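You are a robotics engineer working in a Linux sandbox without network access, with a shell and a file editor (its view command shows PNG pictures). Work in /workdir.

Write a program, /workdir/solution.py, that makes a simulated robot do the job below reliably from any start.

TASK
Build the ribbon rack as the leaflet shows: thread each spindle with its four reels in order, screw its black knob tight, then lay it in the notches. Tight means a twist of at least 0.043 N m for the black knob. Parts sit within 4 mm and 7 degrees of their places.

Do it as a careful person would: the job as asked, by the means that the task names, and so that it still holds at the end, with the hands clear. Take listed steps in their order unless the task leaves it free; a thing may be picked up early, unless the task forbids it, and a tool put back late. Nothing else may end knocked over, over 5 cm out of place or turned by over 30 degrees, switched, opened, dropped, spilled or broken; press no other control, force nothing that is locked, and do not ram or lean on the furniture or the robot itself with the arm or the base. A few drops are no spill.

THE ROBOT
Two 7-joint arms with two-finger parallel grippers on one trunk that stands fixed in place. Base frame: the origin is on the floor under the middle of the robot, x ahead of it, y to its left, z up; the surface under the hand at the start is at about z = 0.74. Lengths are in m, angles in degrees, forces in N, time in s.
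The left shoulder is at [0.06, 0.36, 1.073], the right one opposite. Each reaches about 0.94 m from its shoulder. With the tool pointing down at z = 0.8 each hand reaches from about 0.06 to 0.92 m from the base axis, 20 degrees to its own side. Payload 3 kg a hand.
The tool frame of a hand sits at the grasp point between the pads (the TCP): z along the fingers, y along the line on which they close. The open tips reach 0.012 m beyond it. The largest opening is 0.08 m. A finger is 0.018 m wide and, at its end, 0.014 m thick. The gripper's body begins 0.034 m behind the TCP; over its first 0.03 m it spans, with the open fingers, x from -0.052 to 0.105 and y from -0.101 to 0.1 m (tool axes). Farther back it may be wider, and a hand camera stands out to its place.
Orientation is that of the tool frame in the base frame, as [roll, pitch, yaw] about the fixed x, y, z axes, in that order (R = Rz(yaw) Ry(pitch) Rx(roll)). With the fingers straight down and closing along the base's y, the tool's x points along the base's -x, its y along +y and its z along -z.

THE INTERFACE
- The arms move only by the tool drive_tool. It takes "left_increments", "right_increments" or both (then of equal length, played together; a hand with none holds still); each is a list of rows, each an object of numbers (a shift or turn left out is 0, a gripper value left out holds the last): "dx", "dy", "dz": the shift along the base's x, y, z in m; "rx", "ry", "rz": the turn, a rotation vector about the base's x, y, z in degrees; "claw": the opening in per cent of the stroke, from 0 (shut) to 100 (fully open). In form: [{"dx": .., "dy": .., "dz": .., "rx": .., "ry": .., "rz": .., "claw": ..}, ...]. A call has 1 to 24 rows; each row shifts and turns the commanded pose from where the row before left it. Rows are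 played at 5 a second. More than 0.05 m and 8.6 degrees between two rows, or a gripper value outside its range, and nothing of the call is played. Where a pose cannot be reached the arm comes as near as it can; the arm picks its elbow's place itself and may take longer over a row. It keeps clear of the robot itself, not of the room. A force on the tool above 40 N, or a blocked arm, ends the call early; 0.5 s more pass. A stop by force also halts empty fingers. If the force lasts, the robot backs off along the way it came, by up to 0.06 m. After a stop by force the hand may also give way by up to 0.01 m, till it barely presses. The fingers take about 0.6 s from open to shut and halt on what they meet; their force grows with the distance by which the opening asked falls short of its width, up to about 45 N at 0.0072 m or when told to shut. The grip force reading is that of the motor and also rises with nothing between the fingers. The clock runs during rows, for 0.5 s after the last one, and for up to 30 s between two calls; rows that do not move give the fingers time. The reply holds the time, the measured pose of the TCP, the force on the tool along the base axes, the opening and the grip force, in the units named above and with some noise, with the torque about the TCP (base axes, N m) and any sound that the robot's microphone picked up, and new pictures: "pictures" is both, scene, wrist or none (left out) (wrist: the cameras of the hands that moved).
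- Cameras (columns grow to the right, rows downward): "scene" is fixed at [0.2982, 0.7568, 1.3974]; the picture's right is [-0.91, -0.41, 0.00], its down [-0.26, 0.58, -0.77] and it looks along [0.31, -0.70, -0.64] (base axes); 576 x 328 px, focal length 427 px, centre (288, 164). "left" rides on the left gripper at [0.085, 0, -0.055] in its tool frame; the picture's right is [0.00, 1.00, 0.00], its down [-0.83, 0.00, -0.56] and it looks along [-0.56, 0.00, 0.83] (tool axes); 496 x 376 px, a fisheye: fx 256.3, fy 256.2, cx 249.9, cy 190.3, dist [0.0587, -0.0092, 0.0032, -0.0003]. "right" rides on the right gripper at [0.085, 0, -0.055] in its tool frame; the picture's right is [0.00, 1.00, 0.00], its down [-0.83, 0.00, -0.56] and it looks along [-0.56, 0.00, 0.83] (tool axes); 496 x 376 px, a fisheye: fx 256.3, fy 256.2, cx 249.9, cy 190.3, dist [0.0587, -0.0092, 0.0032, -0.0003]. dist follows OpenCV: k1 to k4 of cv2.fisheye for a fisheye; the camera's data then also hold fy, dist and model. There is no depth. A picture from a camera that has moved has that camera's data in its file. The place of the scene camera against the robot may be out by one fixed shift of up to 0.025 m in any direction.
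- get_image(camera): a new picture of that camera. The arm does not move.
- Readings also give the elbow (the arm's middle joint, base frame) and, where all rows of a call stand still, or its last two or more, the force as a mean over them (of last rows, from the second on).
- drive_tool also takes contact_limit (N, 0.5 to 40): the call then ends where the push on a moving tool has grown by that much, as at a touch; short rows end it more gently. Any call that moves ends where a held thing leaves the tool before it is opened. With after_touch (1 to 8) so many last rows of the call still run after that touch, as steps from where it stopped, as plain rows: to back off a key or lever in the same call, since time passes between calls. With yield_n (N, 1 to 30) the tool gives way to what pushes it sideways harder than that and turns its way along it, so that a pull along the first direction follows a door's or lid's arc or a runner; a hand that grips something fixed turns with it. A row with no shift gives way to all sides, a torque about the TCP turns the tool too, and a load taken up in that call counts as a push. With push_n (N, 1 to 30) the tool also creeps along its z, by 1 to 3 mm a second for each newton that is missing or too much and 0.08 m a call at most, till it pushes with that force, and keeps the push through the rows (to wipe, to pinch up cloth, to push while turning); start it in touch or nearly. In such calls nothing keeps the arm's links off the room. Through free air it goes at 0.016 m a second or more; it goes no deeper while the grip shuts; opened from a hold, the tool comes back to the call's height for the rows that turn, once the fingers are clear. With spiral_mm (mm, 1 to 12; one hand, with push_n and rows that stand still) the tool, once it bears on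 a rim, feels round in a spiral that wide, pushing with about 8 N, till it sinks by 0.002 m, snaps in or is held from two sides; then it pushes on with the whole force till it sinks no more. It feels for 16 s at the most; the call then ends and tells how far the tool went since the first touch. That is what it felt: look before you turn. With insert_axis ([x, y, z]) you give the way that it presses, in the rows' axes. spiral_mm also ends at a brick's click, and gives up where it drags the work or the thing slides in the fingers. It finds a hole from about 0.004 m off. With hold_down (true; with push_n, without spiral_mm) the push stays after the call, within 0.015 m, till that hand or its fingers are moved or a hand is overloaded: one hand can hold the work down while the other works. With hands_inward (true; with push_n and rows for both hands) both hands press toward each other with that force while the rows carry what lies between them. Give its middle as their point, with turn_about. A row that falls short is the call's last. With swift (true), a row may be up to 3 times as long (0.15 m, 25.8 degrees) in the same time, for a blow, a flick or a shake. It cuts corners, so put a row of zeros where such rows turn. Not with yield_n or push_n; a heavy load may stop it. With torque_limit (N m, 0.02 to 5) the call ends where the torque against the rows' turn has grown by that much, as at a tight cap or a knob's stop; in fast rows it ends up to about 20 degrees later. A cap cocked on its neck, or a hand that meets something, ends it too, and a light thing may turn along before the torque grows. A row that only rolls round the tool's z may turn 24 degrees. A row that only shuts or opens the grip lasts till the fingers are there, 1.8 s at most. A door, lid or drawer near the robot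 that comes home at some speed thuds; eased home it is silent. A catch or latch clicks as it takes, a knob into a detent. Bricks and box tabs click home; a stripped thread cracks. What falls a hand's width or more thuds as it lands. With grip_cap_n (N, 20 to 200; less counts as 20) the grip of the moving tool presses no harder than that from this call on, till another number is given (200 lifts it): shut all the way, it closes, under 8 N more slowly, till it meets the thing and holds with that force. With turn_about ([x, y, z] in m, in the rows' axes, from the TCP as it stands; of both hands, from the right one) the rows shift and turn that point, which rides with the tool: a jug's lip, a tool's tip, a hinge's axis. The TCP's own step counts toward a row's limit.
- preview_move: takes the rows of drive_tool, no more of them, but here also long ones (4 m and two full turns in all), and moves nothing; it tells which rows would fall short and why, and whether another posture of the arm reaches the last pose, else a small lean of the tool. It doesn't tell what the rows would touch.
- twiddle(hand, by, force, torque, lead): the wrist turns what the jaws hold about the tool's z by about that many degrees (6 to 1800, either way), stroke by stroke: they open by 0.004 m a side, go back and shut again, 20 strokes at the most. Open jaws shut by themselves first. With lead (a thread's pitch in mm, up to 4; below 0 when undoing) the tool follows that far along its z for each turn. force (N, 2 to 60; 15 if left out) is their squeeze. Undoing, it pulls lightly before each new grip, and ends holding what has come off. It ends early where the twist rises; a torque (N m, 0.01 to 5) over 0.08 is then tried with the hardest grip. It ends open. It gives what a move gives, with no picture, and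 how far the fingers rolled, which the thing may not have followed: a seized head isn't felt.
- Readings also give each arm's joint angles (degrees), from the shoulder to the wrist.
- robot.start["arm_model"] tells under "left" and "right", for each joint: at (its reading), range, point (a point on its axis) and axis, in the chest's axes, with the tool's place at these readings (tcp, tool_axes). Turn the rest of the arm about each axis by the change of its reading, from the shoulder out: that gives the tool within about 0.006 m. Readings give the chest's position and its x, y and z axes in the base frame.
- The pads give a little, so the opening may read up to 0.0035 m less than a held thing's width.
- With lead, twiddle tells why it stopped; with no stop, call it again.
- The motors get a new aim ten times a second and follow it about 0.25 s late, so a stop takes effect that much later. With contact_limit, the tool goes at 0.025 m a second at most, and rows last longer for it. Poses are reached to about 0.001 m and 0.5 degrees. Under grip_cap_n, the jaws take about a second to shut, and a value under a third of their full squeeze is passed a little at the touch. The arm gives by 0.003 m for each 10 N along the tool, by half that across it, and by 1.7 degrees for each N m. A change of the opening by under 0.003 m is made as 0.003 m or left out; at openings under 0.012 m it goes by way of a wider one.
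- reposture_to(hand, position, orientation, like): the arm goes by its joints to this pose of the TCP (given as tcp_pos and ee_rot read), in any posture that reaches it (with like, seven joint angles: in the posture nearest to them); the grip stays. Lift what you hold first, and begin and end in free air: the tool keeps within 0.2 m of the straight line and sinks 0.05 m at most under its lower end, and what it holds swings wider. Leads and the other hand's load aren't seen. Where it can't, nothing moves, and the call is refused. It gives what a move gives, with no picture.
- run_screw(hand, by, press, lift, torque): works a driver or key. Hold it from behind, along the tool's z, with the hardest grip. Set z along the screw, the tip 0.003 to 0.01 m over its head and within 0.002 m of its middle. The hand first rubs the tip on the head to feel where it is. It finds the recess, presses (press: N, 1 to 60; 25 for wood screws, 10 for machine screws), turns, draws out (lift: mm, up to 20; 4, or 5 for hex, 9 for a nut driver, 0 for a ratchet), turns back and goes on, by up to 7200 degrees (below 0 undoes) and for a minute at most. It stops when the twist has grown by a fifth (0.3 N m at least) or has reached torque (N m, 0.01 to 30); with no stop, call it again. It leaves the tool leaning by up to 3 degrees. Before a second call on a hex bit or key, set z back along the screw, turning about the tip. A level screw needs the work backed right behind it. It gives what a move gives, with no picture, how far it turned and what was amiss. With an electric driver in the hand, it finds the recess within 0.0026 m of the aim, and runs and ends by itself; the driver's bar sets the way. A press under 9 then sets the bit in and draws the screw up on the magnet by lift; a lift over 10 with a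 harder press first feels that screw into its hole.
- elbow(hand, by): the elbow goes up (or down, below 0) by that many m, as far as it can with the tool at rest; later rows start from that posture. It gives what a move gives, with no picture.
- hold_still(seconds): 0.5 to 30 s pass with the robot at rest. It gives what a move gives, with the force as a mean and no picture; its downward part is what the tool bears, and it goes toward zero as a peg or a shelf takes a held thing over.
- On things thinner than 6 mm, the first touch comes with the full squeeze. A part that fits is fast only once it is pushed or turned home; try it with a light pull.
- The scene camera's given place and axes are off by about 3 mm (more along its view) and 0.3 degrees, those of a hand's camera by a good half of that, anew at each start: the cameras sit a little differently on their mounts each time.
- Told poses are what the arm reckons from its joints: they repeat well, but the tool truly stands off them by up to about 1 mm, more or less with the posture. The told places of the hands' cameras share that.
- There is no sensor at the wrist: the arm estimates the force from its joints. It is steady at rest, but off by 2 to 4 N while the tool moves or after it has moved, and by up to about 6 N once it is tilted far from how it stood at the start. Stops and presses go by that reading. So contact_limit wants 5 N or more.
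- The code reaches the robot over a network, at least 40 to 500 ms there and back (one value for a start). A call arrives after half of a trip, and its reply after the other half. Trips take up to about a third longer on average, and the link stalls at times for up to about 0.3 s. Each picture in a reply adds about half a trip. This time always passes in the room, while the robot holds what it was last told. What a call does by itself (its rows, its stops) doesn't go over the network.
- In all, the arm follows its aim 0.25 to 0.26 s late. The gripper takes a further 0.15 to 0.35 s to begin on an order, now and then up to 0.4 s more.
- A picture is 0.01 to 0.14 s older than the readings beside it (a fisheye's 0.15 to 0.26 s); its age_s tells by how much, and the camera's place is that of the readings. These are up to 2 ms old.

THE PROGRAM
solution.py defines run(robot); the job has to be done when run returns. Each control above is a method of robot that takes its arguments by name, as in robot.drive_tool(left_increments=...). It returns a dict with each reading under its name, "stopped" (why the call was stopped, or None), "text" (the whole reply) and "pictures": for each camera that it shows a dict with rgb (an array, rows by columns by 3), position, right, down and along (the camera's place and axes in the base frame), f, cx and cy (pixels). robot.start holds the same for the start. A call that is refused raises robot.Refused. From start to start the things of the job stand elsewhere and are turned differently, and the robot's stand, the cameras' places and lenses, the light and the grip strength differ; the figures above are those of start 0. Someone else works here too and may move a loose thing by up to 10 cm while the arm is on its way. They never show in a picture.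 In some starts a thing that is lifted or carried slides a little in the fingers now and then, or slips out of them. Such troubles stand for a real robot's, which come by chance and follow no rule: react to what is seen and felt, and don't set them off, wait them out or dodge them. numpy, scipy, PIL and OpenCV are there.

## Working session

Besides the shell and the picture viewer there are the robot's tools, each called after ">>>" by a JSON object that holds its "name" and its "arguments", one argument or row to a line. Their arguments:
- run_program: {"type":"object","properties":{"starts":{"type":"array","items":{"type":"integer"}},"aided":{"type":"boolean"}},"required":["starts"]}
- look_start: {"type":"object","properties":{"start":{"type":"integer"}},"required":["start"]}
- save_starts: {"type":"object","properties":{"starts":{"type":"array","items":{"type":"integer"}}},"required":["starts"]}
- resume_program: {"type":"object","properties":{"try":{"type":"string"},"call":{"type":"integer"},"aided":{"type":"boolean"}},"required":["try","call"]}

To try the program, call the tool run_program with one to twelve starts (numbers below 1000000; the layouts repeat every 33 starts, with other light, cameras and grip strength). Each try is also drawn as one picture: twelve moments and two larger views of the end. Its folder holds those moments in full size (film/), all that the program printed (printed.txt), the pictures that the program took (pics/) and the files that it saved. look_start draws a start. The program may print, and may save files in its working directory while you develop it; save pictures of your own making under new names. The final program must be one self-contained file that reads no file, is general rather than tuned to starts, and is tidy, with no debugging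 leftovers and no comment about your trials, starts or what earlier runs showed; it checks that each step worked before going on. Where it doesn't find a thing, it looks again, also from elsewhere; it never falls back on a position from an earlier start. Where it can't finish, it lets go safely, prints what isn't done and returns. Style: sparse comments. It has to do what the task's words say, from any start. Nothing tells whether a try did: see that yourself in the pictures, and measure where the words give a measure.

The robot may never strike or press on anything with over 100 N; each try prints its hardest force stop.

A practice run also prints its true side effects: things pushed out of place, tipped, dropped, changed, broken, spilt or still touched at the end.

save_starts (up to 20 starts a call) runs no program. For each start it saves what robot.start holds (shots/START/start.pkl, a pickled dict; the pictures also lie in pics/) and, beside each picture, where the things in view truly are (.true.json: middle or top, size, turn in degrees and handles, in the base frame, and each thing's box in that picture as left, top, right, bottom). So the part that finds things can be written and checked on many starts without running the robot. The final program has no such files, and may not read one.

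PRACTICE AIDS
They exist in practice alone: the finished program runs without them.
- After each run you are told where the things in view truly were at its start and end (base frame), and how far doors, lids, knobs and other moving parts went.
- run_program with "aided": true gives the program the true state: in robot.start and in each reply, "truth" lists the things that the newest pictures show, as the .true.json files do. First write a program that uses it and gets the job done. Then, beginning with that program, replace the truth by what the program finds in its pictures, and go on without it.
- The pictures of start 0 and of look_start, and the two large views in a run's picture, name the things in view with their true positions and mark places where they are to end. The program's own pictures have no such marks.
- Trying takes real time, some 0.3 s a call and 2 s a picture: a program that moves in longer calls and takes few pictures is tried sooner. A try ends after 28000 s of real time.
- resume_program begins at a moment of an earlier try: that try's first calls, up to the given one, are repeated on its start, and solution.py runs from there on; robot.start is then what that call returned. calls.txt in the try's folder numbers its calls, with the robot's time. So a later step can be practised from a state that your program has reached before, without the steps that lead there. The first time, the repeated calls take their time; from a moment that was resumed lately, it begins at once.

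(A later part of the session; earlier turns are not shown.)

```bash
cd /workdir && cat src/g_handling.py
```

```text
# ---------------------------------------------------------------- finding, lifting and putting down

# hand poses for looking over the table, for the left arm: x, y, z, yaw, forward lean
SURVEY = ((.55, .42, 1.02, 0, 0), (.72, .40, 1., 0, 0), (.70, .12, 1., 0, 0), (.66, -.06, .96, -80, 0),
          (.62, .04, .97, -170, 22), (.56, -.04, .96, 50, 0), (.55, .14, 1.02, 0, 0))
FOUND = .5
FALL = .005  # a leaning hand lets go this far above the table
ASIDE = .13  # the hands come to a meeting from this far out to their sides


def drawn_back(arm, tool, by):
    """A tool pose drawn back from a grip and shifted toward the arm's own side."""
    return pose(Y * arm.side * by) @ tool @ pose(-UP * .065)


class Handling:
    def __init__(self, robot):
        readings = dict(robot.start)
        self.arms = [Arm(robot, readings, name) for name in ('left', 'right')]
        self.things, self.surveys = [], 0

    def all(self, *kinds):
        return [t for t in self.things if t.kind in kinds]

    def other(self, arm):
        return self.arms[arm is self.arms[0]]

    def holder(self, thing):
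        return next((arm for arm in self.arms if arm.load is thing), None)

    def obstacles(self, *but):
        return np.vstack([np.empty((0, 3))] + [t.cloud for t in self.things if t not in but and not self.holder(t)])

    def beside(self, thing, *but):
        """The obstacles to gripping a thing; the fingertips may come close to what it lies on."""
        points = self.obstacles(thing, *but)
        return points - UP * .004 * (points[:, 2:] < thing.cloud[:, 2].min() + .002)

    def around(self, thing, but=None):
        return [t.body for t in self.known() if t not in (thing, but) and t.kind != 'leaflet' and apart(t.T, thing.T) < .3]

    def travel(self, arm, goal, width=None):
        """Up, across as low as is safe, and down."""
        if not self.other(arm).load and goal is not arm.home:
            self.park(self.other(arm))
        start, points = arm.tool, self.obstacles()
        for z in max(start[2, 3], goal[2, 3]) + np.arange(0, .2, .012):
            first, last = (raised(T, min(z - T[2, 3], arm.headroom(T))) for T in (start, goal))
            way = np.array([first] + arm.between(first, last, .02))
            if room(arm, way, max(arm.width, width or 0), points, arm.load).min() > .018:
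                break
        arm.straighten(raised(first, .03))
        arm.move(*[first] * int(apart(first, arm.tool) > .003), last, width=width)
        if apart(last, goal) > .001:
            arm.move(goal)

    def park(self, arm):
        if arm.miss(arm.home) > .02:
            self.travel(arm, arm.home)

    def see(self, thing, views, enough=FOUND):
        """Corrects a resting thing's pose from pictures; tells whether it was there."""
        slack = .006, .006, 0, 0, 0, 0 if thing.plain else 4
        T, quality = fit(*thing.body, views, slack, others=self.around(thing))
        if quality > enough:
            thing.T = T
        return quality > enough

    def expect(self, thing, view):
        before = thing.T
        if not self.see(thing, [view], .33) or apart(thing.T, before) > .008:
            thing.lost = True
            raise Trouble(f'the {thing.name} is not where it was')

    def survey(self):
        """Pictures of the whole table, from other places each time; a hand with a load looks alone."""
        views, shift = [], heading(130 * self.surveys) * .025 * bool(self.surveys)
        self.surveys += 1
        for arm in [arm for arm in self.arms if arm.load] or self.arms:
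            hang = apply(arm.grasp, arm.load.points)[:, 2].max() if arm.load else 0
            for x, y, z, yaw, lean in SURVEY:
                goal = pose(shift + (x, y * arm.side, max(z, .93 + hang)), attitude(yaw * arm.side, (lean, 0)))
                self.travel(arm, goal, None if arm.load else .08)
                views.append(arm.look())
        return views

    def known(self):
        return [t for t in self.things if not t.lost and not self.holder(t)]

    def taken(self, thing, T):
        """Whether a pose lies in or under a known thing, or is that of a like part."""
        cloud, core = apply(T, thing.points), thing.core[0]
        alike = [apply(t.T, p.centre) for t in self.known() for p in t.pieces if (p.tint, p.radius) == (core.tint, core.radius)]
        buried = ground(cloud, [t.body for t in self.known()]) > cloud[:, 2] + .004
        return buried.mean() > .25 or any(norm(apply(T, core.centre) - p) < .022 for p in alike)

    def choose(self, thing, views, level, askew=()):
        """Settles a lost thing on the best fit from poses flat on the table and poses that may be askew."""
        last, best = thing.T, (FOUND, None)
        for thing.T, loose in [(T, 0) for T in level] + [(T, 1) for T in askew]:
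            slack = .006, .006, .005 * loose, 6 * loose, 6 * loose, 0 if thing.plain else 4
            T, quality = fit(*thing.body, views, slack, others=self.around(thing))
            if quality - .08 * loose > best[0] and not self.taken(thing, T):
                best = quality - .08 * loose, T
        thing.lost = best[1] is None
        thing.T = last if thing.lost else best[1]
        if not thing.plain and len(thing.turns) > 2:
            thing.T = thing.T @ pose(R=rot(UP * bearing(thing.T[2, :3])))

    def search(self, thing, views):
        """Looks for a lost thing where it was last, and in each way it can rest wherever the votes suggest it."""
        votes, trial = Votes(views, [t.body for t in self.known()]), copy.copy(thing)
        level, askew = [thing.T], [thing.T]
        tilts = [0] if thing.parts and not thing.tight else thing.tilts
        for tilt, height in itertools.product(tilts, (0, BASE_TOP, 2 * BASE_TOP)):
            trial.T = raised(thing.resting(tilt), height)
            starts = [T for T in votes.peaks(trial, 12) if not self.taken(trial, T)][:4]
            if not trial.plain:
                starts += [T @ inv(trial.T) @ ROUND[18] @ trial.T for T in starts]
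            level += starts * (height == 0)
            askew += starts
        self.choose(thing, views, level, askew)

    def plan(self, thing, goal, target=None, without=(), grips=None):
        """The cheapest (cost, arm, grip) that takes a thing from where it is to a goal pose on a target."""
        best, here, there = (np.inf, None, None), self.beside(thing, *without), self.obstacles(thing, target, *without)
        for grip, arm in itertools.product(grips or thing.grips, self.arms):
            options, cost = thing.turns @ grip.T, grip.cost + .3 * (arm.miss(arm.home) < .02)
            if goal is not None:
                cost += cheapest(arm, goal @ options, grip.opening, there, best[0] - cost)[0]
            if cost < best[0]:
                first, k = cheapest(arm, thing.T @ options, grip.opening, here, best[0] - cost)
                if k is not None:
                    best = cost + first, arm, grip.turned(thing.turns[k])
        return best

    def plan_pass(self, giver, held, thing, goal, target):
        """The cheapest (cost, giver's tool pose, taker's grip) for passing a thing to the hand that can take it to a goal."""
        best, taker, there = (np.inf, None, None), self.other(giver), self.obstacles(thing, target)
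        for grip in thing.grips:
            last = grip.cost + cheapest(taker, goal @ thing.turns @ grip.T, grip.opening, there, best[0])[0]
            for option in map(grip.turned, thing.turns if last < best[0] else []):
                cost, T = meeting(giver, held, taker, option)
                if cost + last < best[0]:
                    best = cost + last, T, option
        return best

    def plan_relay(self, thing, goal, target):
        """The cheapest (cost, arm, grip) for lifting a thing that is then passed to the other hand."""
        best, here = (np.inf, None, None), self.beside(thing)
        for grip, arm in itertools.product(thing.grips, self.arms):
            for turns in [thing.turns] if len(thing.turns) > 2 else thing.turns[:, None]:
                cost, k = cheapest(arm, thing.T @ turns @ grip.T, grip.opening, here, best[0] - grip.cost)
                if k is not None:
                    cost += grip.cost + self.plan_pass(arm, grip.turned(turns[k]), thing, goal, target)[0]
                    best = min(best, (cost, arm, grip.turned(turns[k])), key=lambda b: b[0])
        return best

    def meeting_place(self, giver, tool, grip):
        """Shifts a meeting to where a fall would do little harm: low, over bare table and well back from its edge."""
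        taker, held, points = self.other(giver), tool @ giver.grasp, self.obstacles()
        cloud, free = apply(held, giver.load.points[::4]), cKDTree(points * FLAT)
        ways = {}
        for arm, T in (giver, tool), (taker, held @ grip.T):
            way = [T, T @ pose(-UP * .035)] + [drawn_back(arm, T, by) for by in np.linspace(0, ASIDE, 4)]
            ways[arm] = np.array([raised(T, rise) for rise in (0, .04, .08) for T in way])
        shifts = np.array(list(itertools.product(np.arange(-.06, .13, .03), np.arange(-.3, .31, .03), (0, -.045, -.085))))
        costs = 20 * shifts[:, 2] + 4 * norm(shifts[:, :2], axis=1)
        for k, shift in enumerate(shifts):
            wants = np.array([.07 - free.query((cloud + shift) * FLAT)[0].min(), (NEAR + .22 - cloud[:, 0].mean() - shift[0]) / 2])
            costs[k] += ((np.maximum(wants, 0) / .02) ** 2).sum() + sum(arm.strain(pose(shift) @ ways[arm][:6]).max() for arm in ways)
        for shift in shifts[np.argsort(costs)[:np.isfinite(costs).sum()]]:
            if all(room(arm, pose(shift) @ way, .08, points, arm.load).min() > .025 for arm, way in ways.items()):
                return pose(shift) @ tool
        return tool

    def plan_shove(self, thing):
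        """The cheapest (cost, arm, tool poses) for pushing a thing toward free room with shut fingers."""
        best, cloud, points, others = (np.inf, None, None), thing.cloud, self.obstacles(thing), self.around(thing)
        middle, free = cloud.mean(0), cKDTree(points * FLAT)
        for angle, count in itertools.product(range(0, 360, 15), (6, 9, 12, 15, 19)):
            steps = heading(angle) * np.arange(count)[:, None, None] * .01
            ahead, aside = ((cloud - middle) @ rot(UP * angle))[:, :2].T
            rear = ahead[abs(aside) < .015].min()
            path, moved = middle + heading(angle) * (rear - .02) + steps, cloud + steps
            tip = ground(path + heading(np.arange(0, 360, 45)) * .017, others).max() + .003
            if tip > cloud[(abs(aside) < .015) & (ahead < rear + .01), 2].max() - .004:
                continue
            below, end, tall = ground(moved, others), moved[-1] * FLAT, points[points[:, 2] > tip]
            reach = min(norm(end.mean(0) - arm.shoulder * FLAT) for arm in self.arms)
            wants = np.array([.03 - free.query(end)[0].min(), NEAR + .08 - end[:, 0].min(), reach - .74])
            cost = 300 * (below > moved[..., 2] + .003).mean() + 30 * (below[-1] > TABLE).mean() + count / 10
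            cost += ((np.maximum(wants, 0) / .015) ** 2).sum()
            for arm, turn in itertools.product(self.arms, range(0, 360, 45)) if cost < best[0] else ():
                way = np.array([pose(p * FLAT + UP * (tip + .012), attitude(angle + turn)) for p in path[:, 0]])
                total = cost + arm.strain(way).max()
                if total < best[0] and min(*room(arm, way, 0, tall), *room(arm, way[:1], 0, cloud)) > .004:
                    best = total, arm, way
        return best

    def reach(self, arm, goal, target):
        """Of the load's poses that look like a goal, the one that the hand reaches best, if any."""
        goals = goal @ arm.load.turns
        k = cheapest(arm, goals @ inv(arm.grasp), arm.grip.opening, self.obstacles(target))[1]
        return None if k is None else goals[k]

    def close_on(self, arm, thing, grip):
        tool = thing.T @ grip.T
        if all(arm.feel(tool, 10) > .004 for _ in range(2)):  # a single stop may be noise in the force reading
            arm.snags.append(tool)
            raise Trouble(f'the arm met something on its way to the {thing.name}')
        arm.move(tool, within=.0006)
        arm.jaws(grip.girth + .004, 0)
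        if abs(arm.width - grip.girth) > .003:
            arm.jaws(grip.opening)
            raise Trouble(f'the {thing.name} is not between the fingers')

    def pick(self, arm, thing, grip):
        rise = max(thing.cloud[:, 2].max() + .032 - (thing.T @ grip.T)[2, 3], .035)
        self.travel(arm, raised(thing.T @ grip.T, rise), grip.opening)
        self.expect(thing, arm.look())
        self.close_on(arm, thing, grip)
        self.see(thing, [arm.look()])
        arm.load, arm.grasp, arm.grip = thing, inv(arm.tool) @ thing.T, grip

    def check_grasp(self, arm, view):
        """Measures how the load now sits in the fingers."""
        thing, best, view.held = arm.load, (.24, None), []
        for drop, slide in itertools.product((0, .005, .01, .016), (0, -.003, .003) if thing.parts else (0,)):
            T = raised(thing.T, -drop) @ pose(UP * slide)
            T, quality = fit(thing.pieces, T, [view], (.003, .0005, .004, .3, 2, .5), view.tool, self.around(thing))
            if quality > best[0] + .03:
                best = quality, T
            if best[0] > .8:
                break
        if best[1] is None:
            raise Trouble(f'the {thing.name} has moved in the fingers')
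        arm.grasp, thing.T = inv(view.tool) @ best[1], best[1]
        view.held = [thing.body]

    def hand_over(self, giver, tool, grip):
        thing, taker = giver.load, self.other(giver)
        self.travel(giver, self.meeting_place(giver, tool, grip))
        self.check_grasp(giver, giver.look())
        self.travel(taker, drawn_back(taker, thing.T @ grip.T, ASIDE), grip.opening)
        taker.move(drawn_back(taker, thing.T @ grip.T, 0))
        view = taker.look()
        T, quality = fit(*thing.body, [view], (.002, .002, .002, 1.5, 1.5, 1.5), thing.T @ grip.T)
        if quality < .4 or giver.width < giver.grip.girth - .004:
            raise Trouble(f'the {thing.name} is not where it was held out')
        thing.T = T
        self.close_on(taker, thing, grip)
        taker.load, taker.grasp, taker.grip = thing, inv(taker.tool) @ thing.T, grip
        giver.load = None
        giver.jaws(giver.grip.opening)
        giver.move(*(drawn_back(giver, giver.tool, by) for by in (0, ASIDE)))
        self.park(giver)

    def lift(self, thing, goal, target=None, grips=None):
        """Gets a thing into a hand that can take it to a goal; gives that arm, if there is one."""
        for arm in self.arms:
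            if arm.load and arm.load is not thing:
                self.shift(arm.load, False)
        arm = self.holder(thing)
        if not arm:
            _, arm, grip = self.plan(thing, goal, target, grips=grips)
            if not arm and thing.long:
                _, arm, grip = self.plan_relay(thing, goal, target)
            if not arm:
                return None
            self.pick(arm, thing, grip)
        if thing.long and self.reach(arm, goal, target) is None:
            _, tool, grip = self.plan_pass(arm, Grip(arm.grip.girth, inv(arm.grasp)), thing, goal, target)
            if grip:
                self.hand_over(arm, tool, grip)
                arm = self.other(arm)
        return None if self.reach(arm, goal, target) is None else arm

    def hover(self, arm, over, target):
        """Carries the load to a pose over its target and measures both there."""
        self.travel(arm, over @ inv(arm.grasp))
        view = arm.look()
        self.check_grasp(arm, view)
        if target:
            self.expect(target, view)

    @staticmethod
    def descend(arm, goal, clear, beyond=.002):
        """Lowers the load gently from a clear height; if it does not get down, lifts it again."""
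        tool = goal @ inv(arm.grasp)
        arm.move(raised(tool, clear), within=.0004, step=.02)
        arm.feel(raised(tool, -beyond))
        down = arm.tool[2, 3] - tool[2, 3] < .003
        if not down:
            arm.move(raised(tool, clear + .01), step=.02)
        return down

    def lower(self, arm, goal, target, clear, beyond=.002):
        frame = target or Thing('block', pose())
        seat = inv(frame.T) @ goal
        for aside in (0, .0012, -.0012):
            self.hover(arm, raised(frame.T @ seat, clear + .035), target)
            if self.descend(arm, frame.T @ pose(X * aside) @ seat, clear, beyond):
                return
        raise Trouble(f'the {arm.load.name} catches on its way down')

    @staticmethod
    def let_go(arm, thing, opening=None):
        """Opens and draws back; gives a view of what was left."""
        arm.load = None
        arm.jaws(opening or arm.grip.opening)
        back = arm.tool @ pose(-UP * .02)
        arm.move(back, raised(back, max(thing.cloud[:, 2].max() + .045 - back[2, 3], .02)), step=.02)
        return arm.look()

    def spots(self, thing, shared, away=None, wide=0):
        """Free places on the table, the best first; shared: both hands reach them."""
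        standing = thing.upright and not self.holder(thing)
        grid = np.stack(np.meshgrid(np.arange(.52, .84, .01), np.arange(-.5, .55, .01), 0), -1).reshape(-1, 3)
        grid = np.vstack([grid, thing.T[:3, 3] * FLAT])
        reach = np.array([norm((grid - arm.shoulder) * FLAT, axis=1) for arm in self.arms])
        reach = reach.max(0) if shared else reach.min(0)
        cost = np.where(reach < .775, (np.maximum(.62 - grid[:, 0], 0) / .06) ** 2 + np.maximum(reach - .75, 0) * 20, np.inf)
        for other in self.things:
            if other is not thing:
                cloud = other.cloud
                gap = cKDTree(cloud * FLAT).query(grid)[0]
                wanted = .15 if other is away else .1 if cloud[:, 2].max() > TABLE + .05 else .07 if other.grips else .04
                cost += np.where(gap > .035, (np.maximum(max(wanted, wide) - gap, 0) / .025) ** 2, np.inf)
        cost += norm(grid - thing.T[:3, 3] * FLAT, axis=1)
        cost[-1] -= 1.5 * standing
        found = []
        for k in np.argsort(cost):
            if np.isfinite(cost[k]) and len(found) < 6 and all(norm(grid[k] - spot) > .04 for spot in found):
                found.append(grid[k])
        return found

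    def set_down(self, thing, goal, fall=0):
        """Takes a thing to a pose on the table, or just above it; tells whether there was a way."""
        arm = self.lift(thing, raised(goal, fall))
        if arm:
            self.lower(arm, self.reach(arm, raised(goal, fall), None), None, .008, 0 if fall else .002)
            view = self.let_go(arm, thing)
            thing.T = goal
            self.expect(thing, view)
        return bool(arm)

    def shift(self, thing, shared, away=None):
        """Stands a thing on a free place, unless it is on one."""
        for _ in range(4):
            for spot in self.spots(thing, shared, away):
                goal = pose(spot + UP * TABLE)
                there = thing.upright and not self.holder(thing) and apart(goal, thing.T) < .004
                if there or self.set_down(thing, goal):
                    return
            if away or self.holder(thing):
                break
            self.loosen(thing)
        raise Trouble(f'no way to stand the {thing.name} on a free place')

    def neighbours(self, thing, goal=None, target=None):
        """The loose parts by their distance from a thing or its goal."""
        places = [T for T in (pose(thing.cloud.mean(0)), goal) if T is not None]
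        loose = [t for t in self.known() if t.grips and not t.parts and t not in (thing, target)]
        return sorted(loose, key=lambda t: min(apart(t.T, T) for T in places) - .08 * (t.kind == 'spindle'))

    def blocker(self, thing, goal=None, target=None):
        """A loose part that keeps the hands from a thing or from its goal, if there is one."""
        if not self.holder(thing) and not self.plan(thing, goal, target)[1]:
            near = self.neighbours(thing, goal, target)[:5]
            for group in [[t] for t in near] + [near[:count + 1] for count in range(1, len(near))]:
                if self.plan(thing, goal, target, group)[1]:
                    return group[-1]

    def loosen(self, thing):
        """For a thing that no grip reaches: takes a neighbour away, or else pushes it toward free room."""
        blocker = self.blocker(thing)
        if not blocker:
            cost, arm, way = self.plan_shove(thing)
            close = [t for t in self.neighbours(thing) if apart(t.T, pose(thing.cloud.mean(0))) < .11]
            if cost < 8 or (arm and not close):
                self.shove(arm, thing, way)
                raise Trouble(f'the {thing.name} had to be pushed')
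            if not close:
                raise Trouble(f'no grip reaches the {thing.name}')
            blocker = close[0]
        self.shift(blocker, False, thing)

    def shove(self, arm, thing, way):
        self.travel(arm, raised(way[0], .06), .002)
        thing.lost = True
        if arm.feel(way[0]) < .004:
            arm.feel(way[-1], 12)
        arm.move(raised(arm.tool, .06))

    def tip_up(self, thing):
        """Tips a reel or knob upright with a leaning hand, or takes it a step toward that; tells whether there was a way."""
        spots = self.spots(thing, False, wide=.15)
        if any(self.set_down(thing, pose(spot + UP * TABLE), FALL) for spot in spots):
            return True
        for spot in spots:
            lying = [Thing(thing.kind, pose(spot) @ turn @ thing.resting(90)) for turn in ROUND[::2]]
            costs = [self.plan(trial, pose(spot + UP * (TABLE + FALL)), without=[thing])[0] for trial in lying]
            for k, fall in itertools.product(np.argsort(costs), (0, FALL, .012)):
                if np.isfinite(costs[k]) and self.set_down(thing, lying[k].T, fall):
                    return True
        return any(self.set_down(thing, pose(spot) @ thing.resting(180)) for spot in spots)

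    def fetch(self, thing, goal, target, grips=None):
        """Lifts a thing for a goal, if need be after standing it up, clearing the way or bringing it nearer."""
        for _ in range(7):
            if thing.upright or thing.long:
                arm = self.lift(thing, goal, target, grips)
                if arm:
                    return arm
            elif self.tip_up(thing):
                continue
            blocker = self.blocker(thing, goal, target)
            if blocker:
                self.shift(blocker, False, thing)
            elif thing.upright or thing.long or self.holder(thing):
                self.shift(thing, True)
            else:
                self.loosen(thing)
        raise Trouble(f'no way to lift the {thing.name}')
```

```bash
cd /workdir && cat src/h_job.py
```

```text
# ---------------------------------------------------------------- the job

SLOTS = [pose((side * SLOT, 0, BASE_TOP - TAB)) for side in (-1, 1)]
NOTCHES = [pose((-MIDDLE, side * NOTCH, AXLE), rot(Y * 90)) for side in (-1, 1)]
STROKE = 142  # degrees each way from the middle of the wrist's range
PITCH, THREAD = .001, 1850  # m a turn; degrees from the tip to tight
PRESS = .006  # aiming this far into the knob presses with about 10 N, at which the table holds about 0.1 N m


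class Job(Handling):
    def __init__(self, robot):
        super().__init__(robot)
        self.mounts = []  # (thing, target, seat, method) in the leaflet's order

    @property
    def left_to_do(self):
        return [m for m in self.mounts if m[0] not in m[1].parts]

    def build(self):
        """Works through the mounts, looking everything over after any trouble; tells whether the rack is done."""
        troubles, shaken = collections.Counter(), False
        while max(troubles.values(), default=0) < 14:
            try:
                if shaken:
                    self.draw_back()
                    if self.mounts:
                        self.look_over(self.survey())
                shaken = False
                if not self.mounts:
                    self.take_stock()
                    self.arrange()
                elif self.left_to_do:
                    thing, target, seat, method = self.left_to_do[0]
                    if thing.lost or target.lost:
                        raise Trouble(f'the {(thing if thing.lost else target).name} is not to be found')
                    if not self.confirm(thing, target, seat, [method(thing, target, seat)]):
                        raise Trouble(f'the {thing.name} is not in its place')
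                else:
                    self.inspect()
                    return True
            except Trouble as trouble:
                print(f'Trouble: {trouble}.')
                troubles[len(self.left_to_do)] += 1
                shaken = True
        return False

    # ---- knowing where things are

    def take_stock(self):
        self.things = []
        views = self.survey()
        votes = Votes(views)
        self.things = [Thing(kind, pose(UP * TABLE)) for kind in ('base', 'block', 'spindle', 'spindle', *REELS, 'knob', 'knob')]
        block = self.all('block')[0]
        block.parts = {Thing('cheek', pose()): pose((x, 0, .0078)) for x in (-.027, .027)}
        calibrate(views, [(t.core, T, []) for t in self.all(*REELS) for T in votes.peaks(t, 1)])
        for thing in self.things:
            thing.lost = True
        for thing in self.things:
            self.choose(thing, views, votes.peaks(thing, 4))
        if any(t.lost for t in self.things):
            raise Trouble('not found: ' + ', '.join(t.name for t in self.things if t.lost))
        calibrate(views, [(*t.body, self.around(t)) for t in self.all(*REELS)])
        for thing in self.things:
            self.see(thing, views)
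        for cheek in list(block.parts):
            self.detach(cheek, block, False)
        self.things.append(Thing('leaflet', votes.leaflet()))

    def arrange(self):
        """Settles which of the like parts goes where, the easiest first."""
        base, cheeks = self.all('base')[0], self.all('cheek')
        costs = {(cheek, i): min(self.plan(cheek, base.T @ SLOTS[i], base)[0], 99) for cheek in cheeks for i in (0, 1)}
        pairs = min((list(zip(cheeks, order)) for order in ((0, 1), (1, 0))), key=lambda both: sum(map(costs.get, both)))
        self.mounts = [(cheek, base, SLOTS[i], self.put_cheek) for cheek, i in sorted(pairs, key=costs.get)]
        spindles = sorted(self.all('spindle'), key=lambda t: abs(t.T[1, 3]))
        knobs = sorted(self.all('knob'), key=lambda t: self.plan(t, None)[0])
        for place, spindle, tints, knob, notches in zip(('front', 'back'), spindles, ORDER, knobs, NOTCHES):
            spindle.name, knob.name = f'{place} spindle', f'{place} knob'
            for i, reel in enumerate(self.all(tint)[0] for tint in tints):
                self.mounts.append((reel, spindle, pose(UP * (COLLAR + i * REEL)), self.put_reel))
            self.mounts += [(knob, spindle, pose(UP * (TIP - PITCH)), self.put_knob), (spindle, base, notches, self.put_spindle)]

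    def detach(self, part, target, lost):
        part.T, part.lost = target.T @ target.parts.pop(part), lost
        self.things.append(part)

    def seated(self, thing, target, seat, views):
        """Whether the pictures show a thing on its seat."""
        others = [(target.core, target.T)] + [(t.pieces, target.T @ T) for t, T in target.parts.items() if t is not thing]
        last, thing.T = thing.T, target.T @ seat
        T, quality = fit(*thing.body, views, (.002, .002, .001, .5, .5, .5), others=others + self.around(target, thing))
        thing.T = last
        return quality > .4 and apart(T, target.T @ seat) < .004

    def confirm(self, thing, target, seat, views):
        """A thing that is seen on its seat counts as a part of its target from then on."""
        if target.lost or not self.seated(thing, target, seat, views):
            return False
        thing.T, target.parts[thing] = target.T @ seat, seat
        self.things.remove(thing)
        return True

    def draw_back(self):
        for arm in self.arms:
            if not arm.load and arm.miss(arm.home) > .02:
                arm.jaws(min(arm.width + .012, .08))
                arm.drive(arm.rows([arm.tool @ pose(-UP * .06)], .02))
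                self.park(arm)

    def came_off(self, part, target, views):
        if target.kind == 'base':
            return not target.lost and not self.seated(part, target, target.parts[part], views)
        return target.lost and not target.tight

    def look_over(self, views):
        """Finds anew whatever is not where it was."""
        resting = [t for t in self.things if t.kind != 'leaflet' and not self.holder(t)]
        for thing in resting:
            thing.lost = thing.lost or not self.see(thing, views)
        for target in resting:
            if target.lost and (target.kind == 'base' or target.parts):
                self.search(target, views)
        if not any(arm.load for arm in self.arms):
            for target in resting:
                for part in list(target.parts):
                    if self.came_off(part, target, views):
                        self.detach(part, target, True)
        for thing, target, seat, _ in self.left_to_do[:1]:
            if not self.holder(thing):
                self.confirm(thing, target, seat, views)
        for thing in self.things:
            if thing.lost:
                self.search(thing, views)

    def inspect(self):
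        base, views = self.all('base')[0], []
        arm = min(self.arms, key=lambda arm: norm(base.T[:3, 3] - arm.shoulder))
        outward = unit((base.T[:3, 3] - arm.shoulder) * FLAT)
        for turn in (-70, 0, 70):
            yaw = bearing(outward) - 40 * arm.side + turn
            self.travel(arm, pose(base.T[:3, 3] + UP * .2 - outward * .07, attitude(yaw)), .08)
            views.append(arm.look())
        if not self.see(base, views) or not all(self.seated(part, base, seat, views) for part, seat in base.parts.items()):
            raise Trouble('the rack does not look right')

    # ---- the steps; each gives a view of its result

    def put_cheek(self, cheek, base, seat):
        arm = self.fetch(cheek, base.T @ seat, base)
        self.lower(arm, self.reach(arm, base.T @ seat, base), base, TAB + .005)
        return self.let_go(arm, cheek)

    def put_reel(self, reel, spindle, seat):
        if not spindle.parts:
            self.shift(spindle, True)
        release = max(seat[2, 3] + .003, TIP - .045)  # the tip stays clear of the palm
        arm = self.fetch(reel, raised(spindle.T, release), spindle)
        self.lower(arm, self.reach(arm, raised(spindle.T, release), spindle), spindle, TIP + .006 - release, 0)
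        self.see(spindle, [arm.look()])
        return self.let_go(arm, reel)

    def put_knob(self, knob, spindle, seat):
        if self.holder(knob) and self.holder(knob).grasp[2, 2] > -.99:
            self.shift(knob, True)
        arm = self.fetch(knob, raised(spindle.T, TIP), spindle, [grip for grip in knob.grips if grip.T[2, 2] < -.99])
        for aside in (0, .001, -.001):
            start = self.wound(arm, raised(spindle.T, TIP) @ inv(arm.grasp)) @ arm.grasp
            yaw, seen = bearing(start[:3, 0]), []
            for turn in (180, 0):  # from opposite sides the camera's errors cancel
                self.hover(arm, pose(apply(spindle.T, UP * (TIP + .04)), rot(UP * (yaw + turn))), spindle)
                seen.append(spindle.T[:3, 3])
            spindle.T = pose(np.mean(seen, 0))
            if self.descend(arm, pose(apply(spindle.T, UP * TIP + arm.tool[:3, 0] * aside), rot(UP * yaw)), .006):
                arm.load = None
                self.stroke(arm, PRESS - .002)
                if not self.stays(arm, spindle):
                    return self.let_go(arm, knob)
                arm.load = knob
        raise Trouble(f'the {knob.name} does not take the thread')

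    def stays(self, arm, spindle):
        """A light pull on the knob: tells whether the spindle stays behind."""
        self.expect(spindle, arm.look())
        down = arm.tool
        arm.move(raised(down, .007))
        slack = .001, .001, .005, 0, 0, 0
        T, quality = fit(spindle.pieces, raised(spindle.T, .0035), [arm.look()], slack, others=self.around(spindle))
        arm.feel(down)
        return quality > .4 and T[2, 3] - spindle.T[2, 3] < .004

    def put_spindle(self, spindle, base, seat):
        if not spindle.tight:
            self.tighten(spindle)
            spindle.tight, spindle.grips, spindle.tilts = True, [BY_KNOB] + BY_REELS, [0, 90]
        arm = self.fetch(spindle, base.T @ seat, base)
        goal, short = self.reach(arm, base.T @ seat, base), 0
        for other in [apply(base.T @ T, t.points) for t, T in base.parts.items() if t.kind == 'spindle']:
            short = .006  # the hand stays above the other spindle's reels
            while short < .025 and distance(HAND[2:], raised(goal, short) @ inv(arm.grasp), other) < .003:
                short += .002
        self.lower(arm, raised(goal, short), base, .043 - short, 0 if short else .002)
        return self.let_go(arm, spindle, arm.grip.girth + .006)

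    @staticmethod
    def wound(arm, tool):
        """The tool pose turned about its axis to where a clockwise stroke begins."""
        return tool @ pose(R=rot(UP * (arm.posture(tool)[3] * arm.side - STROKE)))

    @staticmethod
    def stroke(arm, depth):
        """Presses the knob down, so that the table holds the spindle, and turns it."""
        start = arm.tool
        arm.drive([row(-UP * depth / 2)] * 2 + [row()])
        while arm.read('force')[2] < 8:
            if depth > .012:
                raise Trouble('the knob gives way under the press')
            arm.drive([row(-UP * .0015), row()])
            depth += .0015
        shift, turn = (start[:3, 3] - arm.tool[:3, 3]) * FLAT, rotvec(start[:3, :3] @ arm.tool[:3, :3].T) * FLAT
        rows = [row(-UP * PITCH * 15 / 360, -UP * 15)] * round(2 * STROKE / 15)
        stopped = arm.drive([row(shift, turn), row()] + rows + [row()])
        if stopped:
            raise Trouble(f'the {arm.name} arm stopped: {stopped}')
        arm.drive([row(UP * depth - shift, -turn), row()])

    def knob_height(self, spindle, view):
        """Measures the spindle and how far its knob still stands off the shoulder."""
        knob = next(t for t in spindle.parts if t.kind == 'knob')
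        self.expect(spindle, view)
        rest = [([p for p in spindle.pieces if p.tint != 'black'], spindle.T)]
        T, quality = fit(knob.core, spindle.T @ spindle.parts[knob], [view], (.0002, .0002, .003, 0, 0, 0), others=rest)
        if quality < .3:
            self.detach(knob, spindle, True)
            raise Trouble(f'the {knob.name} is not on its spindle')
        height = T[2, 3] - spindle.T[2, 3]
        spindle.parts[knob] = pose(UP * np.clip(height, SHOULDER, TIP))
        return height - SHOULDER

    def tighten(self, spindle):
        """Turns for more than the thread's length, and until the knob sinks no more: the spindle then slips like a clutch."""
        grip, heights = BY_KNOB, []
        arm = min(self.arms, key=lambda arm: arm.strain(self.wound(arm, spindle.T @ grip.T)) + .5 * (arm.miss(arm.home) < .02))
        self.travel(arm, raised(self.wound(arm, spindle.T @ grip.T), .04), grip.opening)
        for strokes in range(16):
            heights.append(self.knob_height(spindle, arm.look()))
            if strokes * 2 * STROKE > THREAD and heights[-1] < .0015 and heights[-3] - heights[-1] < .0006:
                spindle.parts[next(t for t in spindle.parts if t.kind == 'knob')] = pose(UP * SHOULDER)
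                return
            self.close_on(arm, spindle, Grip(grip.girth, inv(spindle.T) @ self.wound(arm, spindle.T @ grip.T)))
            self.stroke(arm, PRESS)
            arm.jaws(grip.opening)
            arm.move(self.wound(arm, arm.tool))
        raise Trouble(f'the knob of the {spindle.name} does not run down')

    def finish(self):
        """Puts down what is still held and takes the hands clear."""
        for arm in self.arms:
            with contextlib.suppress(Trouble):
                if arm.load:
                    self.shift(arm.load, False)
        for arm in self.arms:
            with contextlib.suppress(Trouble):
                if arm.load:
                    arm.feel(raised(arm.tool, TABLE + .012 - arm.tool[2, 3]))
                    self.let_go(arm, arm.load)
        with contextlib.suppress(Trouble):
            self.draw_back()


def run(robot):
    job = Job(robot)
    done = job.build()
    job.finish()
    if done:
        print('The rack is built.')
    else:
        missing = [f'the {thing.name} is not on the {target.name}' for thing, target, _, _ in job.left_to_do]
        print('Not done:', '; '.join(missing) or ('the rack failed its last check' if job.mounts else 'the parts were not found'))
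```

```bash
cd /workdir && cat src/a_geometry.py src/b_parts.py src/c_vision.py
```

```text
"""Builds the ribbon rack: two cheeks in the base, two threaded spindles in the notches."""
import collections
import contextlib
import copy
import itertools

import cv2
import numpy as np
from scipy.optimize import least_squares
from scipy.spatial import ConvexHull, cKDTree
from scipy.spatial.transform import Rotation

TABLE, NEAR, FAR = .74, .44, .98  # the height of the top; its near edge and the end of reach
X, Y, UP = np.eye(3)
FLAT = np.array([1., 1., 0.])
norm = np.linalg.norm


# ---------------------------------------------------------------- geometry

def rot(vector):
    return Rotation.from_rotvec(vector, degrees=True).as_matrix()


def rotvec(R):
    return Rotation.from_matrix(R).as_rotvec(degrees=True)


def unit(v):
    return v / np.maximum(norm(v, axis=-1, keepdims=True), 1e-12)


def heading(angle):
    a = np.radians(angle)
    return np.stack([np.cos(a), np.sin(a), 0 * a], -1)


def bearing(v):
    return np.degrees(np.arctan2(v[..., 1], v[..., 0]))


def wrap(angle):
    return (angle + 180) % 360 - 180


def pose(p=(0, 0, 0), R=np.eye(3)):
    T = np.eye(4)
    T[:3, :3], T[:3, 3] = R, p
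    return T


def inv(T):
    return pose(-T[:3, 3] @ T[:3, :3], T[:3, :3].T)


def apply(T, points):
    return points @ T[:3, :3].T + T[:3, 3]


def raised(T, by):
    return pose(UP * by) @ T


def apart(A, B):
    return norm(A[:3, 3] - B[:3, 3])


def nudge(change):
    return pose(change[:3], rot(change[3:6]))


class Piece:
    """A convex solid of one tint; shapes are lists of pieces. Pieces tinted like the table only hide others."""

    def __init__(self, tint, points):
        hull = ConvexHull(points)
        self.tint = tint
        self.points = hull.points[hull.vertices]
        self.planes = np.unique(hull.equations.round(7), axis=0)
        self.centre = self.points.mean(0)
        self.radius = norm(self.points - self.centre, axis=1).max()
        a, b, c = hull.points[hull.simplices.T]
        count = int(self.radius / .004) + 2
        cloud = np.vstack([self.points, np.linspace(np.linspace(a, b, count), c, count).reshape(-1, 3)])
        self.cloud = cloud[np.unique(np.rint(cloud / min(.007 + self.radius / 20, .02)), axis=0, return_index=True)[1]]

    def moved(self, T):
        piece, normals = copy.copy(self), self.planes[:, :3] @ T[:3, :3].T
        piece.points, piece.centre, piece.cloud = (apply(T, p) for p in (self.points, self.centre, self.cloud))
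        piece.planes = np.c_[normals, self.planes[:, 3] - normals @ T[:3, 3]]
        return piece

    def entry(self, origin, rays):
        """How far each ray runs before it enters the piece."""
        depth = np.full(len(rays), np.inf)
        to = self.centre - origin
        close = to @ to - np.maximum(rays @ to, 0) ** 2 < self.radius ** 2
        if close.any():
            slope = rays[close] @ self.planes[:, :3].T + 1e-12
            t = -(self.planes[:, :3] @ origin + self.planes[:, 3]) / slope
            near, far = np.where(slope < 0, t, -np.inf).max(1), np.where(slope > 0, t, np.inf).min(1)
            depth[close] = np.where((near < far) & (near > 0), near, np.inf)
        return depth


def turned(tint, *profile):
    """A round piece from (radius, height) pairs in mm."""
    ring = heading(np.arange(0, 360, 12)) * 1.0036
    return Piece(tint, np.vstack([ring * r + UP * z for r, z in profile]) / 1000)


def box(tint, xs, ys, zs):
    return Piece(tint, np.array(list(itertools.product(xs, ys, zs))) / 1000)


def plate(tint, xs, *corners):
    """A flat piece from (y, z) corners in mm."""
    return Piece(tint, np.array([(x, y, z) for x in xs for y, z in corners]) / 1000)


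def slab(tint, half_x, half_y, corner, zs):
    arc = heading(np.arange(0, 91, 30))[:, :2] * corner + [half_x - corner, half_y - corner]
    return Piece(tint, np.array([(i * x, j * y, z) for x, y in arc for i in (1, -1) for j in (1, -1) for z in zs]) / 1000)


# ---------------------------------------------------------------- the parts

# log colour against the table top: (brightness, red - green, green - blue) and the spread of each
TINTS = {
    'table': ((-.05, 0, 0), (.3, .055, .06)),
    'white': ((.2, 0, 0), (.3, .07, .07)),
    'black': ((-1.15, .01, -.06), (.3, .09, .1)),
    'wood': ((-.25, .17, .24), (.4, .07, .09)),
    'brown': ((-1.15, .31, .25), (.4, .08, .1)),
    'red': ((-.85, 1.05, -.08), (.5, .22, .14)),
    'orange': ((-.55, .62, .7), (.5, .13, .17)),
    'yellow': ((-.35, .16, 1.05), (.5, .11, .25)),
    'green': ((-.75, -.56, .62), (.5, .16, .17)),
    'teal': ((-.65, -.95, -.03), (.5, .25, .13)),
    'blue': ((-.65, -.4, -.65), (.5, .15, .17)),
    'purple': ((-.55, .36, -.68), (.5, .12, .15)),
    'pink': ((-.15, .54, -.29), (.45, .13, .11)),
}
TINT_INDEX = {name: i for i, name in enumerate(TINTS)}
TINT_MEAN, TINT_SPREAD = np.array(list(TINTS.values()), np.float32).transpose(1, 0, 2)

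# from the leaflet, head to knob: the front spindle (ruler side), then the back one
ORDER = (('red', 'orange', 'yellow', 'green'), ('teal', 'blue', 'purple', 'pink'))
REELS = ORDER[0] + ORDER[1]

REEL, COLLAR, SHOULDER, TIP, MIDDLE = .024, .029, .129, .134, .079  # a reel's height; heights on a spindle
SLOT, NOTCH, BASE_TOP, TAB, AXLE = .059, .034, .014, .008, .0555  # on the base
SPREAD = 0, .002, .002, .004, 0  # how the reels and the knob sit along a level spindle
LEAFLET_LEAN = .577


def cheek_shape():
    faces = (-4.5, 4.5)
    pieces = [plate('brown', faces, (-60, 8), (60, 8), (60, 46), (-60, 46)),
              plate('brown', faces, (-34, 0), (34, 0), (35, 8), (-35, 8)),
              plate('brown', faces, (-27.3, 46), (27.3, 46), (27.3, 62), (23.5, 70), (-23.5, 70), (-27.3, 62))]
    for s in (1, -1):
        horn = (40.7, 46), (60, 46), (60, 58), (52, 70), (44.5, 70), (40.7, 62)
        pieces.append(plate('brown', faces, *((y * s, z) for y, z in horn)))
    return pieces


def reel_shape(tint):
    return [turned(tint, (23.5, 1.1), (23.5, 22.9)), *(turned(tint, (24.9, z), (24.9, z + .1)) for z in (0, 23.9)),
            *(turned('table', (25, z), (25, z + 1.1)) for z in (.05, 22.85)), turned('white', (12, -.05), (12, 24.05))]


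SHAPES = {
    'base': [slab('wood', 84.1, 81.1, 8, (13.9, 14)), slab('brown', 85, 82, 9, (0, 13)),
             box('brown', (53.5, 64.5), (-36, 36), (13.9, 14.05)), box('brown', (-53.5, -64.5), (-36, 36), (13.9, 14.05)),
             box('yellow', (-76, 76), (-77, -65), (13.9, 14.05))],
    'block': [slab('wood', 50, 55, 6, (0, 15.5))],
    'leaflet': [Piece('table', [(x + z * LEAFLET_LEAN, y, z) for x in (-.005, .01) for y in (-.235, .235) for z in (0, .27)])],
    'cheek': cheek_shape(),
    'spindle': [turned('wood', (16.8, 0), (17.8, 1), (17.8, 13.4)), turned('wood', (11, 26), (11, 29)),
                turned('wood', (4.9, 13), (4.9, 128.3)), turned('yellow', (2.7, 128.3), (2.7, 133.5))],
    'knob': [turned('black', (14.7, 17), (14.7, 29), (12.8, 31)), turned('black', (5.8, 3), (5.8, 17)),
             turned('black', (11, 0), (11, 3))],
    **{tint: reel_shape(tint) for tint in REELS},
}

# the gripper in its tool frame; the finger is the one on +y, shut
PALM = [box('table', (-24, 24), (-101, 101), (-34, -110)), box('table', (-53, -30), (-20, 20), (-42, -85))]
FINGER = [box('black', (-9.5, 9.5), (0, 14), (-9, 12)),
          plate('table', (-10, 10), (0, -8), (14, -4), (27, -22), (27, -34), (8, -34))]
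CAMERA = pose((.085, 0, -.055), np.array([[0, -.8266, -.5628], [1, 0, 0], [0, -.5628, .8266]]))


# ---------------------------------------------------------------- vision

def log_colour(rgb):
    r, g, b = np.moveaxis(np.log(rgb + 4), -1, 0)
    return np.stack([(r + g + b) / 3, r - g, g - b], -1)


def cast(origin, rays, scene):
    """Depth and tint of the first hit of each ray in a list of (pieces, pose); the tint is -1 for none."""
    depth, tint = np.full(len(rays), np.inf), np.full(len(rays), -1)
    for pieces, T in scene:
        o, d = apply(inv(T), origin), rays @ T[:3, :3]
        for piece in pieces:
            t = piece.entry(o, d)
            tint[t < depth] = TINT_INDEX[piece.tint]
            depth = np.minimum(depth, t)
    return depth, tint


class Camera:
    """A hand's fisheye: its mount, the error of its arm's readings and the table's colour in it."""

    def __init__(self):
        self.mount, self.offset = CAMERA, np.zeros(3)
        self.table = None


class View:
    def __init__(self, camera, picture, told, width, held=()):
        self.camera, self.told, self.width, self.held = camera, told, width, list(held)
        self.rgb = np.float32(picture['rgb'])
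        self.size = np.array(self.rgb.shape[1::-1])
        self.focal, self.centre = np.array([picture['f'], picture['fy']]), np.array([picture['cx'], picture['cy']]) - .5
        self.lens = np.r_[np.array(picture['dist'])[::-1], 1]
        self.grid = np.stack(np.meshgrid(*(np.arange(2, n, 4) for n in self.size)), -1)
        self.free = cv2.dilate(np.uint8(self.sketch(self.hand + self.held) >= 0), np.ones((3, 3))) == 0
        self.table = self.table_colour(self.rays(self.grid[self.free]), self.rgb[2::4, 2::4][self.free])

    def sketch(self, scene):
        """The tints that a scene would show at every fourth pixel."""
        return cast(self.origin, self.rays(self.grid.reshape(-1, 2)), scene)[1].reshape(self.grid.shape[:2])

    def table_colour(self, rays, rgb):
        spot = self.origin + rays * ((self.origin[2] - TABLE) / np.maximum(-rays[:, 2], 1e-3))[:, None]
        colour = log_colour(rgb[(abs(spot[:, 0] - .69) < .19) & (abs(spot[:, 1]) < .6)])
        if self.camera.table is None:
            self.camera.table = np.median(colour, 0)
        grey = colour[norm(colour[:, 1:] - self.camera.table[1:], axis=1) < .1]
        if len(grey) > 200:
            self.camera.table = np.r_[np.percentile(grey[:, 0], 60), self.camera.table[1:]]
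        return np.float32(self.camera.table)

    @property
    def tool(self):
        return pose(self.camera.offset) @ self.told

    @property
    def hand(self):
        return [(PALM, self.tool)] + [(FINGER, self.tool @ pose(Y * s * self.width / 2, np.diag([s, s, 1]))) for s in (1, -1)]

    @property
    def place(self):
        return self.tool @ self.camera.mount

    @property
    def origin(self):
        return self.place[:3, 3]

    def project(self, points):
        q = apply(inv(self.place), points)
        r = np.hypot(q[..., 0], q[..., 1]) + 1e-12
        t = np.minimum(np.arctan2(r, q[..., 2]), 1.6)
        return self.centre + self.focal * q[..., :2] * (t * np.polyval(self.lens, t * t) / r)[..., None]

    def rays(self, pixels):
        q = (pixels - self.centre) / self.focal
        t = r = norm(q, axis=-1, keepdims=True) + 1e-12
        for _ in range(5):
            t = r / np.polyval(self.lens, t * t)
        return np.concatenate([q * np.sin(t) / r, np.cos(t)], -1) @ self.place[:3, :3].T

    def shows(self, pixels):
        return (abs(pixels - self.size / 2) < self.size / 2 - 4).all(-1) & (norm(pixels - self.centre, axis=-1) < 285)

    def likeness(self, rgb):
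        """The share of each tint in each colour."""
        colour = log_colour(rgb) - self.table
        miss = sum(((colour[..., i, None] - TINT_MEAN[:, i]) / TINT_SPREAD[:, i]) ** 2 for i in range(3))
        weight = (1 + miss / 6) ** -4.5
        return weight / weight.sum(-1, keepdims=True)

    def outline(self, pieces, T, others):
        """Points on the visible outline of a part, their normals in the picture and the tint inside."""
        eye = apply(inv(T), self.origin)
        found = []
        for piece in [p for p in pieces if p.tint != 'table']:
            along = unit(piece.centre - eye)
            right = unit(np.cross(along, [.3, .5, .81]))
            d = piece.points - eye
            flat = d @ np.array([right, np.cross(along, right)]).T / np.maximum(d @ along, 1e-4)[:, None]
            loop = piece.points[cv2.convexHull(np.float32(flat), returnPoints=False)[:, 0]]
            edges = np.roll(loop, -1, 0) - loop
            pixels = self.project(apply(T, loop))
            ends = np.cumsum(np.r_[0, norm(np.roll(pixels, -1, 0) - pixels, axis=1) + 1e-9])
            at = np.interp(np.arange(1, ends[-1], max(2.5, ends[-1] / 120)), ends, np.arange(len(ends)))
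            i = np.minimum(at.astype(int), len(loop) - 1)
            found.append(np.c_[loop[i] + edges[i] * (at - i)[:, None], unit(edges[i]), np.full(len(i), TINT_INDEX[piece.tint])])
        found = np.vstack(found)
        points, inner = found[:, :3], found[:, 6].astype(int)
        pixels = self.project(apply(T, points))
        normals = unit(self.project(apply(T, points + 1e-4 * found[:, 3:6])) - pixels)[:, ::-1] * [1, -1]
        probes = pixels + normals * np.array([-.8, .8, 2.5])[:, None, None]
        rays = self.rays(probes.reshape(-1, 2))
        depth, tint = (a.reshape(3, -1) for a in cast(self.origin, rays, [(pieces, T)] + others + self.held))
        hand = cast(self.origin, rays, self.hand)[0].reshape(3, -1)
        own = norm(points - eye, axis=1)
        keep = (tint[0] == inner) & (tint[1] != inner) & (tint[2] != inner) & self.shows(pixels)
        keep &= (depth[1:].min(0) > own * .96) & (hand.min(0) > own + .025) & (depth[0] > own * .88)
        return points[keep], normals[keep], inner[keep]

    def edges(self, pixels, normals, inner, reach):
        """Where along each normal the inner tint ends, in pixels, and how plainly."""
        steps = np.arange(-reach - 3, reach + 4)
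        path = np.float32(pixels[:, None] + normals[:, None] * steps[:, None])
        across = np.float32(normals[:, None, ::-1] * [1, -1])
        rgb = sum(cv2.remap(self.rgb, path + k * across, None, cv2.INTER_LINEAR, borderMode=cv2.BORDER_REPLICATE)
                  for k in (-1, 0, 1)) / 3
        n = np.arange(len(pixels))
        like = self.likeness(rgb)
        like[..., 1] += like[..., 0]
        like = like[n, :, inner]
        colour = log_colour(rgb) * [.6, 1, 1]
        plain = np.maximum(like[:, :-6] + like[:, 1:-5] - like[:, 5:-1] - like[:, 6:], 0) / 2
        slope = norm(colour[:, 4:-2] - colour[:, 2:-4], axis=-1)
        best = np.argmax((plain + .02) * slope / (1 + (steps[3:-3] / (reach + 1)) ** 2), 1)
        window = rgb[n[:, None], best[:, None] + np.arange(7)]
        middle = window.mean(1, keepdims=True) + 4
        linear = (window / middle) @ np.array([[.2, 1, 0], [.2, -1, 1], [.2, 0, -1]])
        drops = -np.diff(linear, axis=1)
        drops = np.maximum((drops * drops[:, 1:5].sum(1, keepdims=True)).sum(-1), 0)
        drops = np.maximum(drops - .3 * drops.max(1, keepdims=True), 1e-12)
        return best - reach + drops @ np.arange(-2.5, 3) / drops.sum(1), plain[n, best]


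def fit(pieces, T, views, slack, frame=None, others=(), reaches=(9, 5, 3, 3)):
    """Lays a part's outline on the pictures. slack: how far it may shift (m) and turn (degrees) in the frame's axes.
    Gives the pose and the share of the outline that was found."""
    frame = pose(T[:3, 3]) if frame is None else frame
    slack, local = np.array(slack, float), inv(frame) @ T
    free = np.flatnonzero(slack)
    state, quality = np.zeros(6), 0.

    def placed(s):
        return frame @ nudge(s * slack) @ local

    for reach in reaches:
        marks = []
        for view in views:
            points, normals, inner = view.outline(pieces, placed(state), list(others))
            if len(points):
                pixels = view.project(apply(placed(state), points))
                coarse = np.hypot(.9, .08 / norm(apply(placed(state), points) - view.origin, axis=1))
                shift, plain = view.edges(pixels, normals, inner, round(reach * coarse.mean()))
                marks.append((view, points, normals / coarse[:, None], ((pixels * normals).sum(1) + shift) / coarse, plain))
        if not marks:
            return T, 0.

        def misses(s):
            moved_to = placed(s)
            return np.concatenate([(v.project(apply(moved_to, p)) * n).sum(1) - at for v, p, n, at, _ in marks])

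        trust = np.minimum(np.concatenate([m[4] for m in marks]) / .4, 1)
        miss = misses(state)
        J = np.array([(misses(state + np.eye(6)[i] * .01) - miss) / .01 for i in free]).T.reshape(len(miss), -1)
        step = np.zeros(len(free))
        for scale in np.geomspace(reach, reach / 5, 6):
            w = trust / (1 + ((miss + J @ step) / scale) ** 2) ** 2
            step = -np.linalg.solve(J.T * w @ J + np.eye(len(free)) * 3, J.T @ (w * miss) + state[free] * 3)
        state[free] += step
        quality = (trust / (1 + ((miss + J @ step) / 1.3) ** 4)).sum() / (len(miss) + 5)
    return placed(state), quality
```

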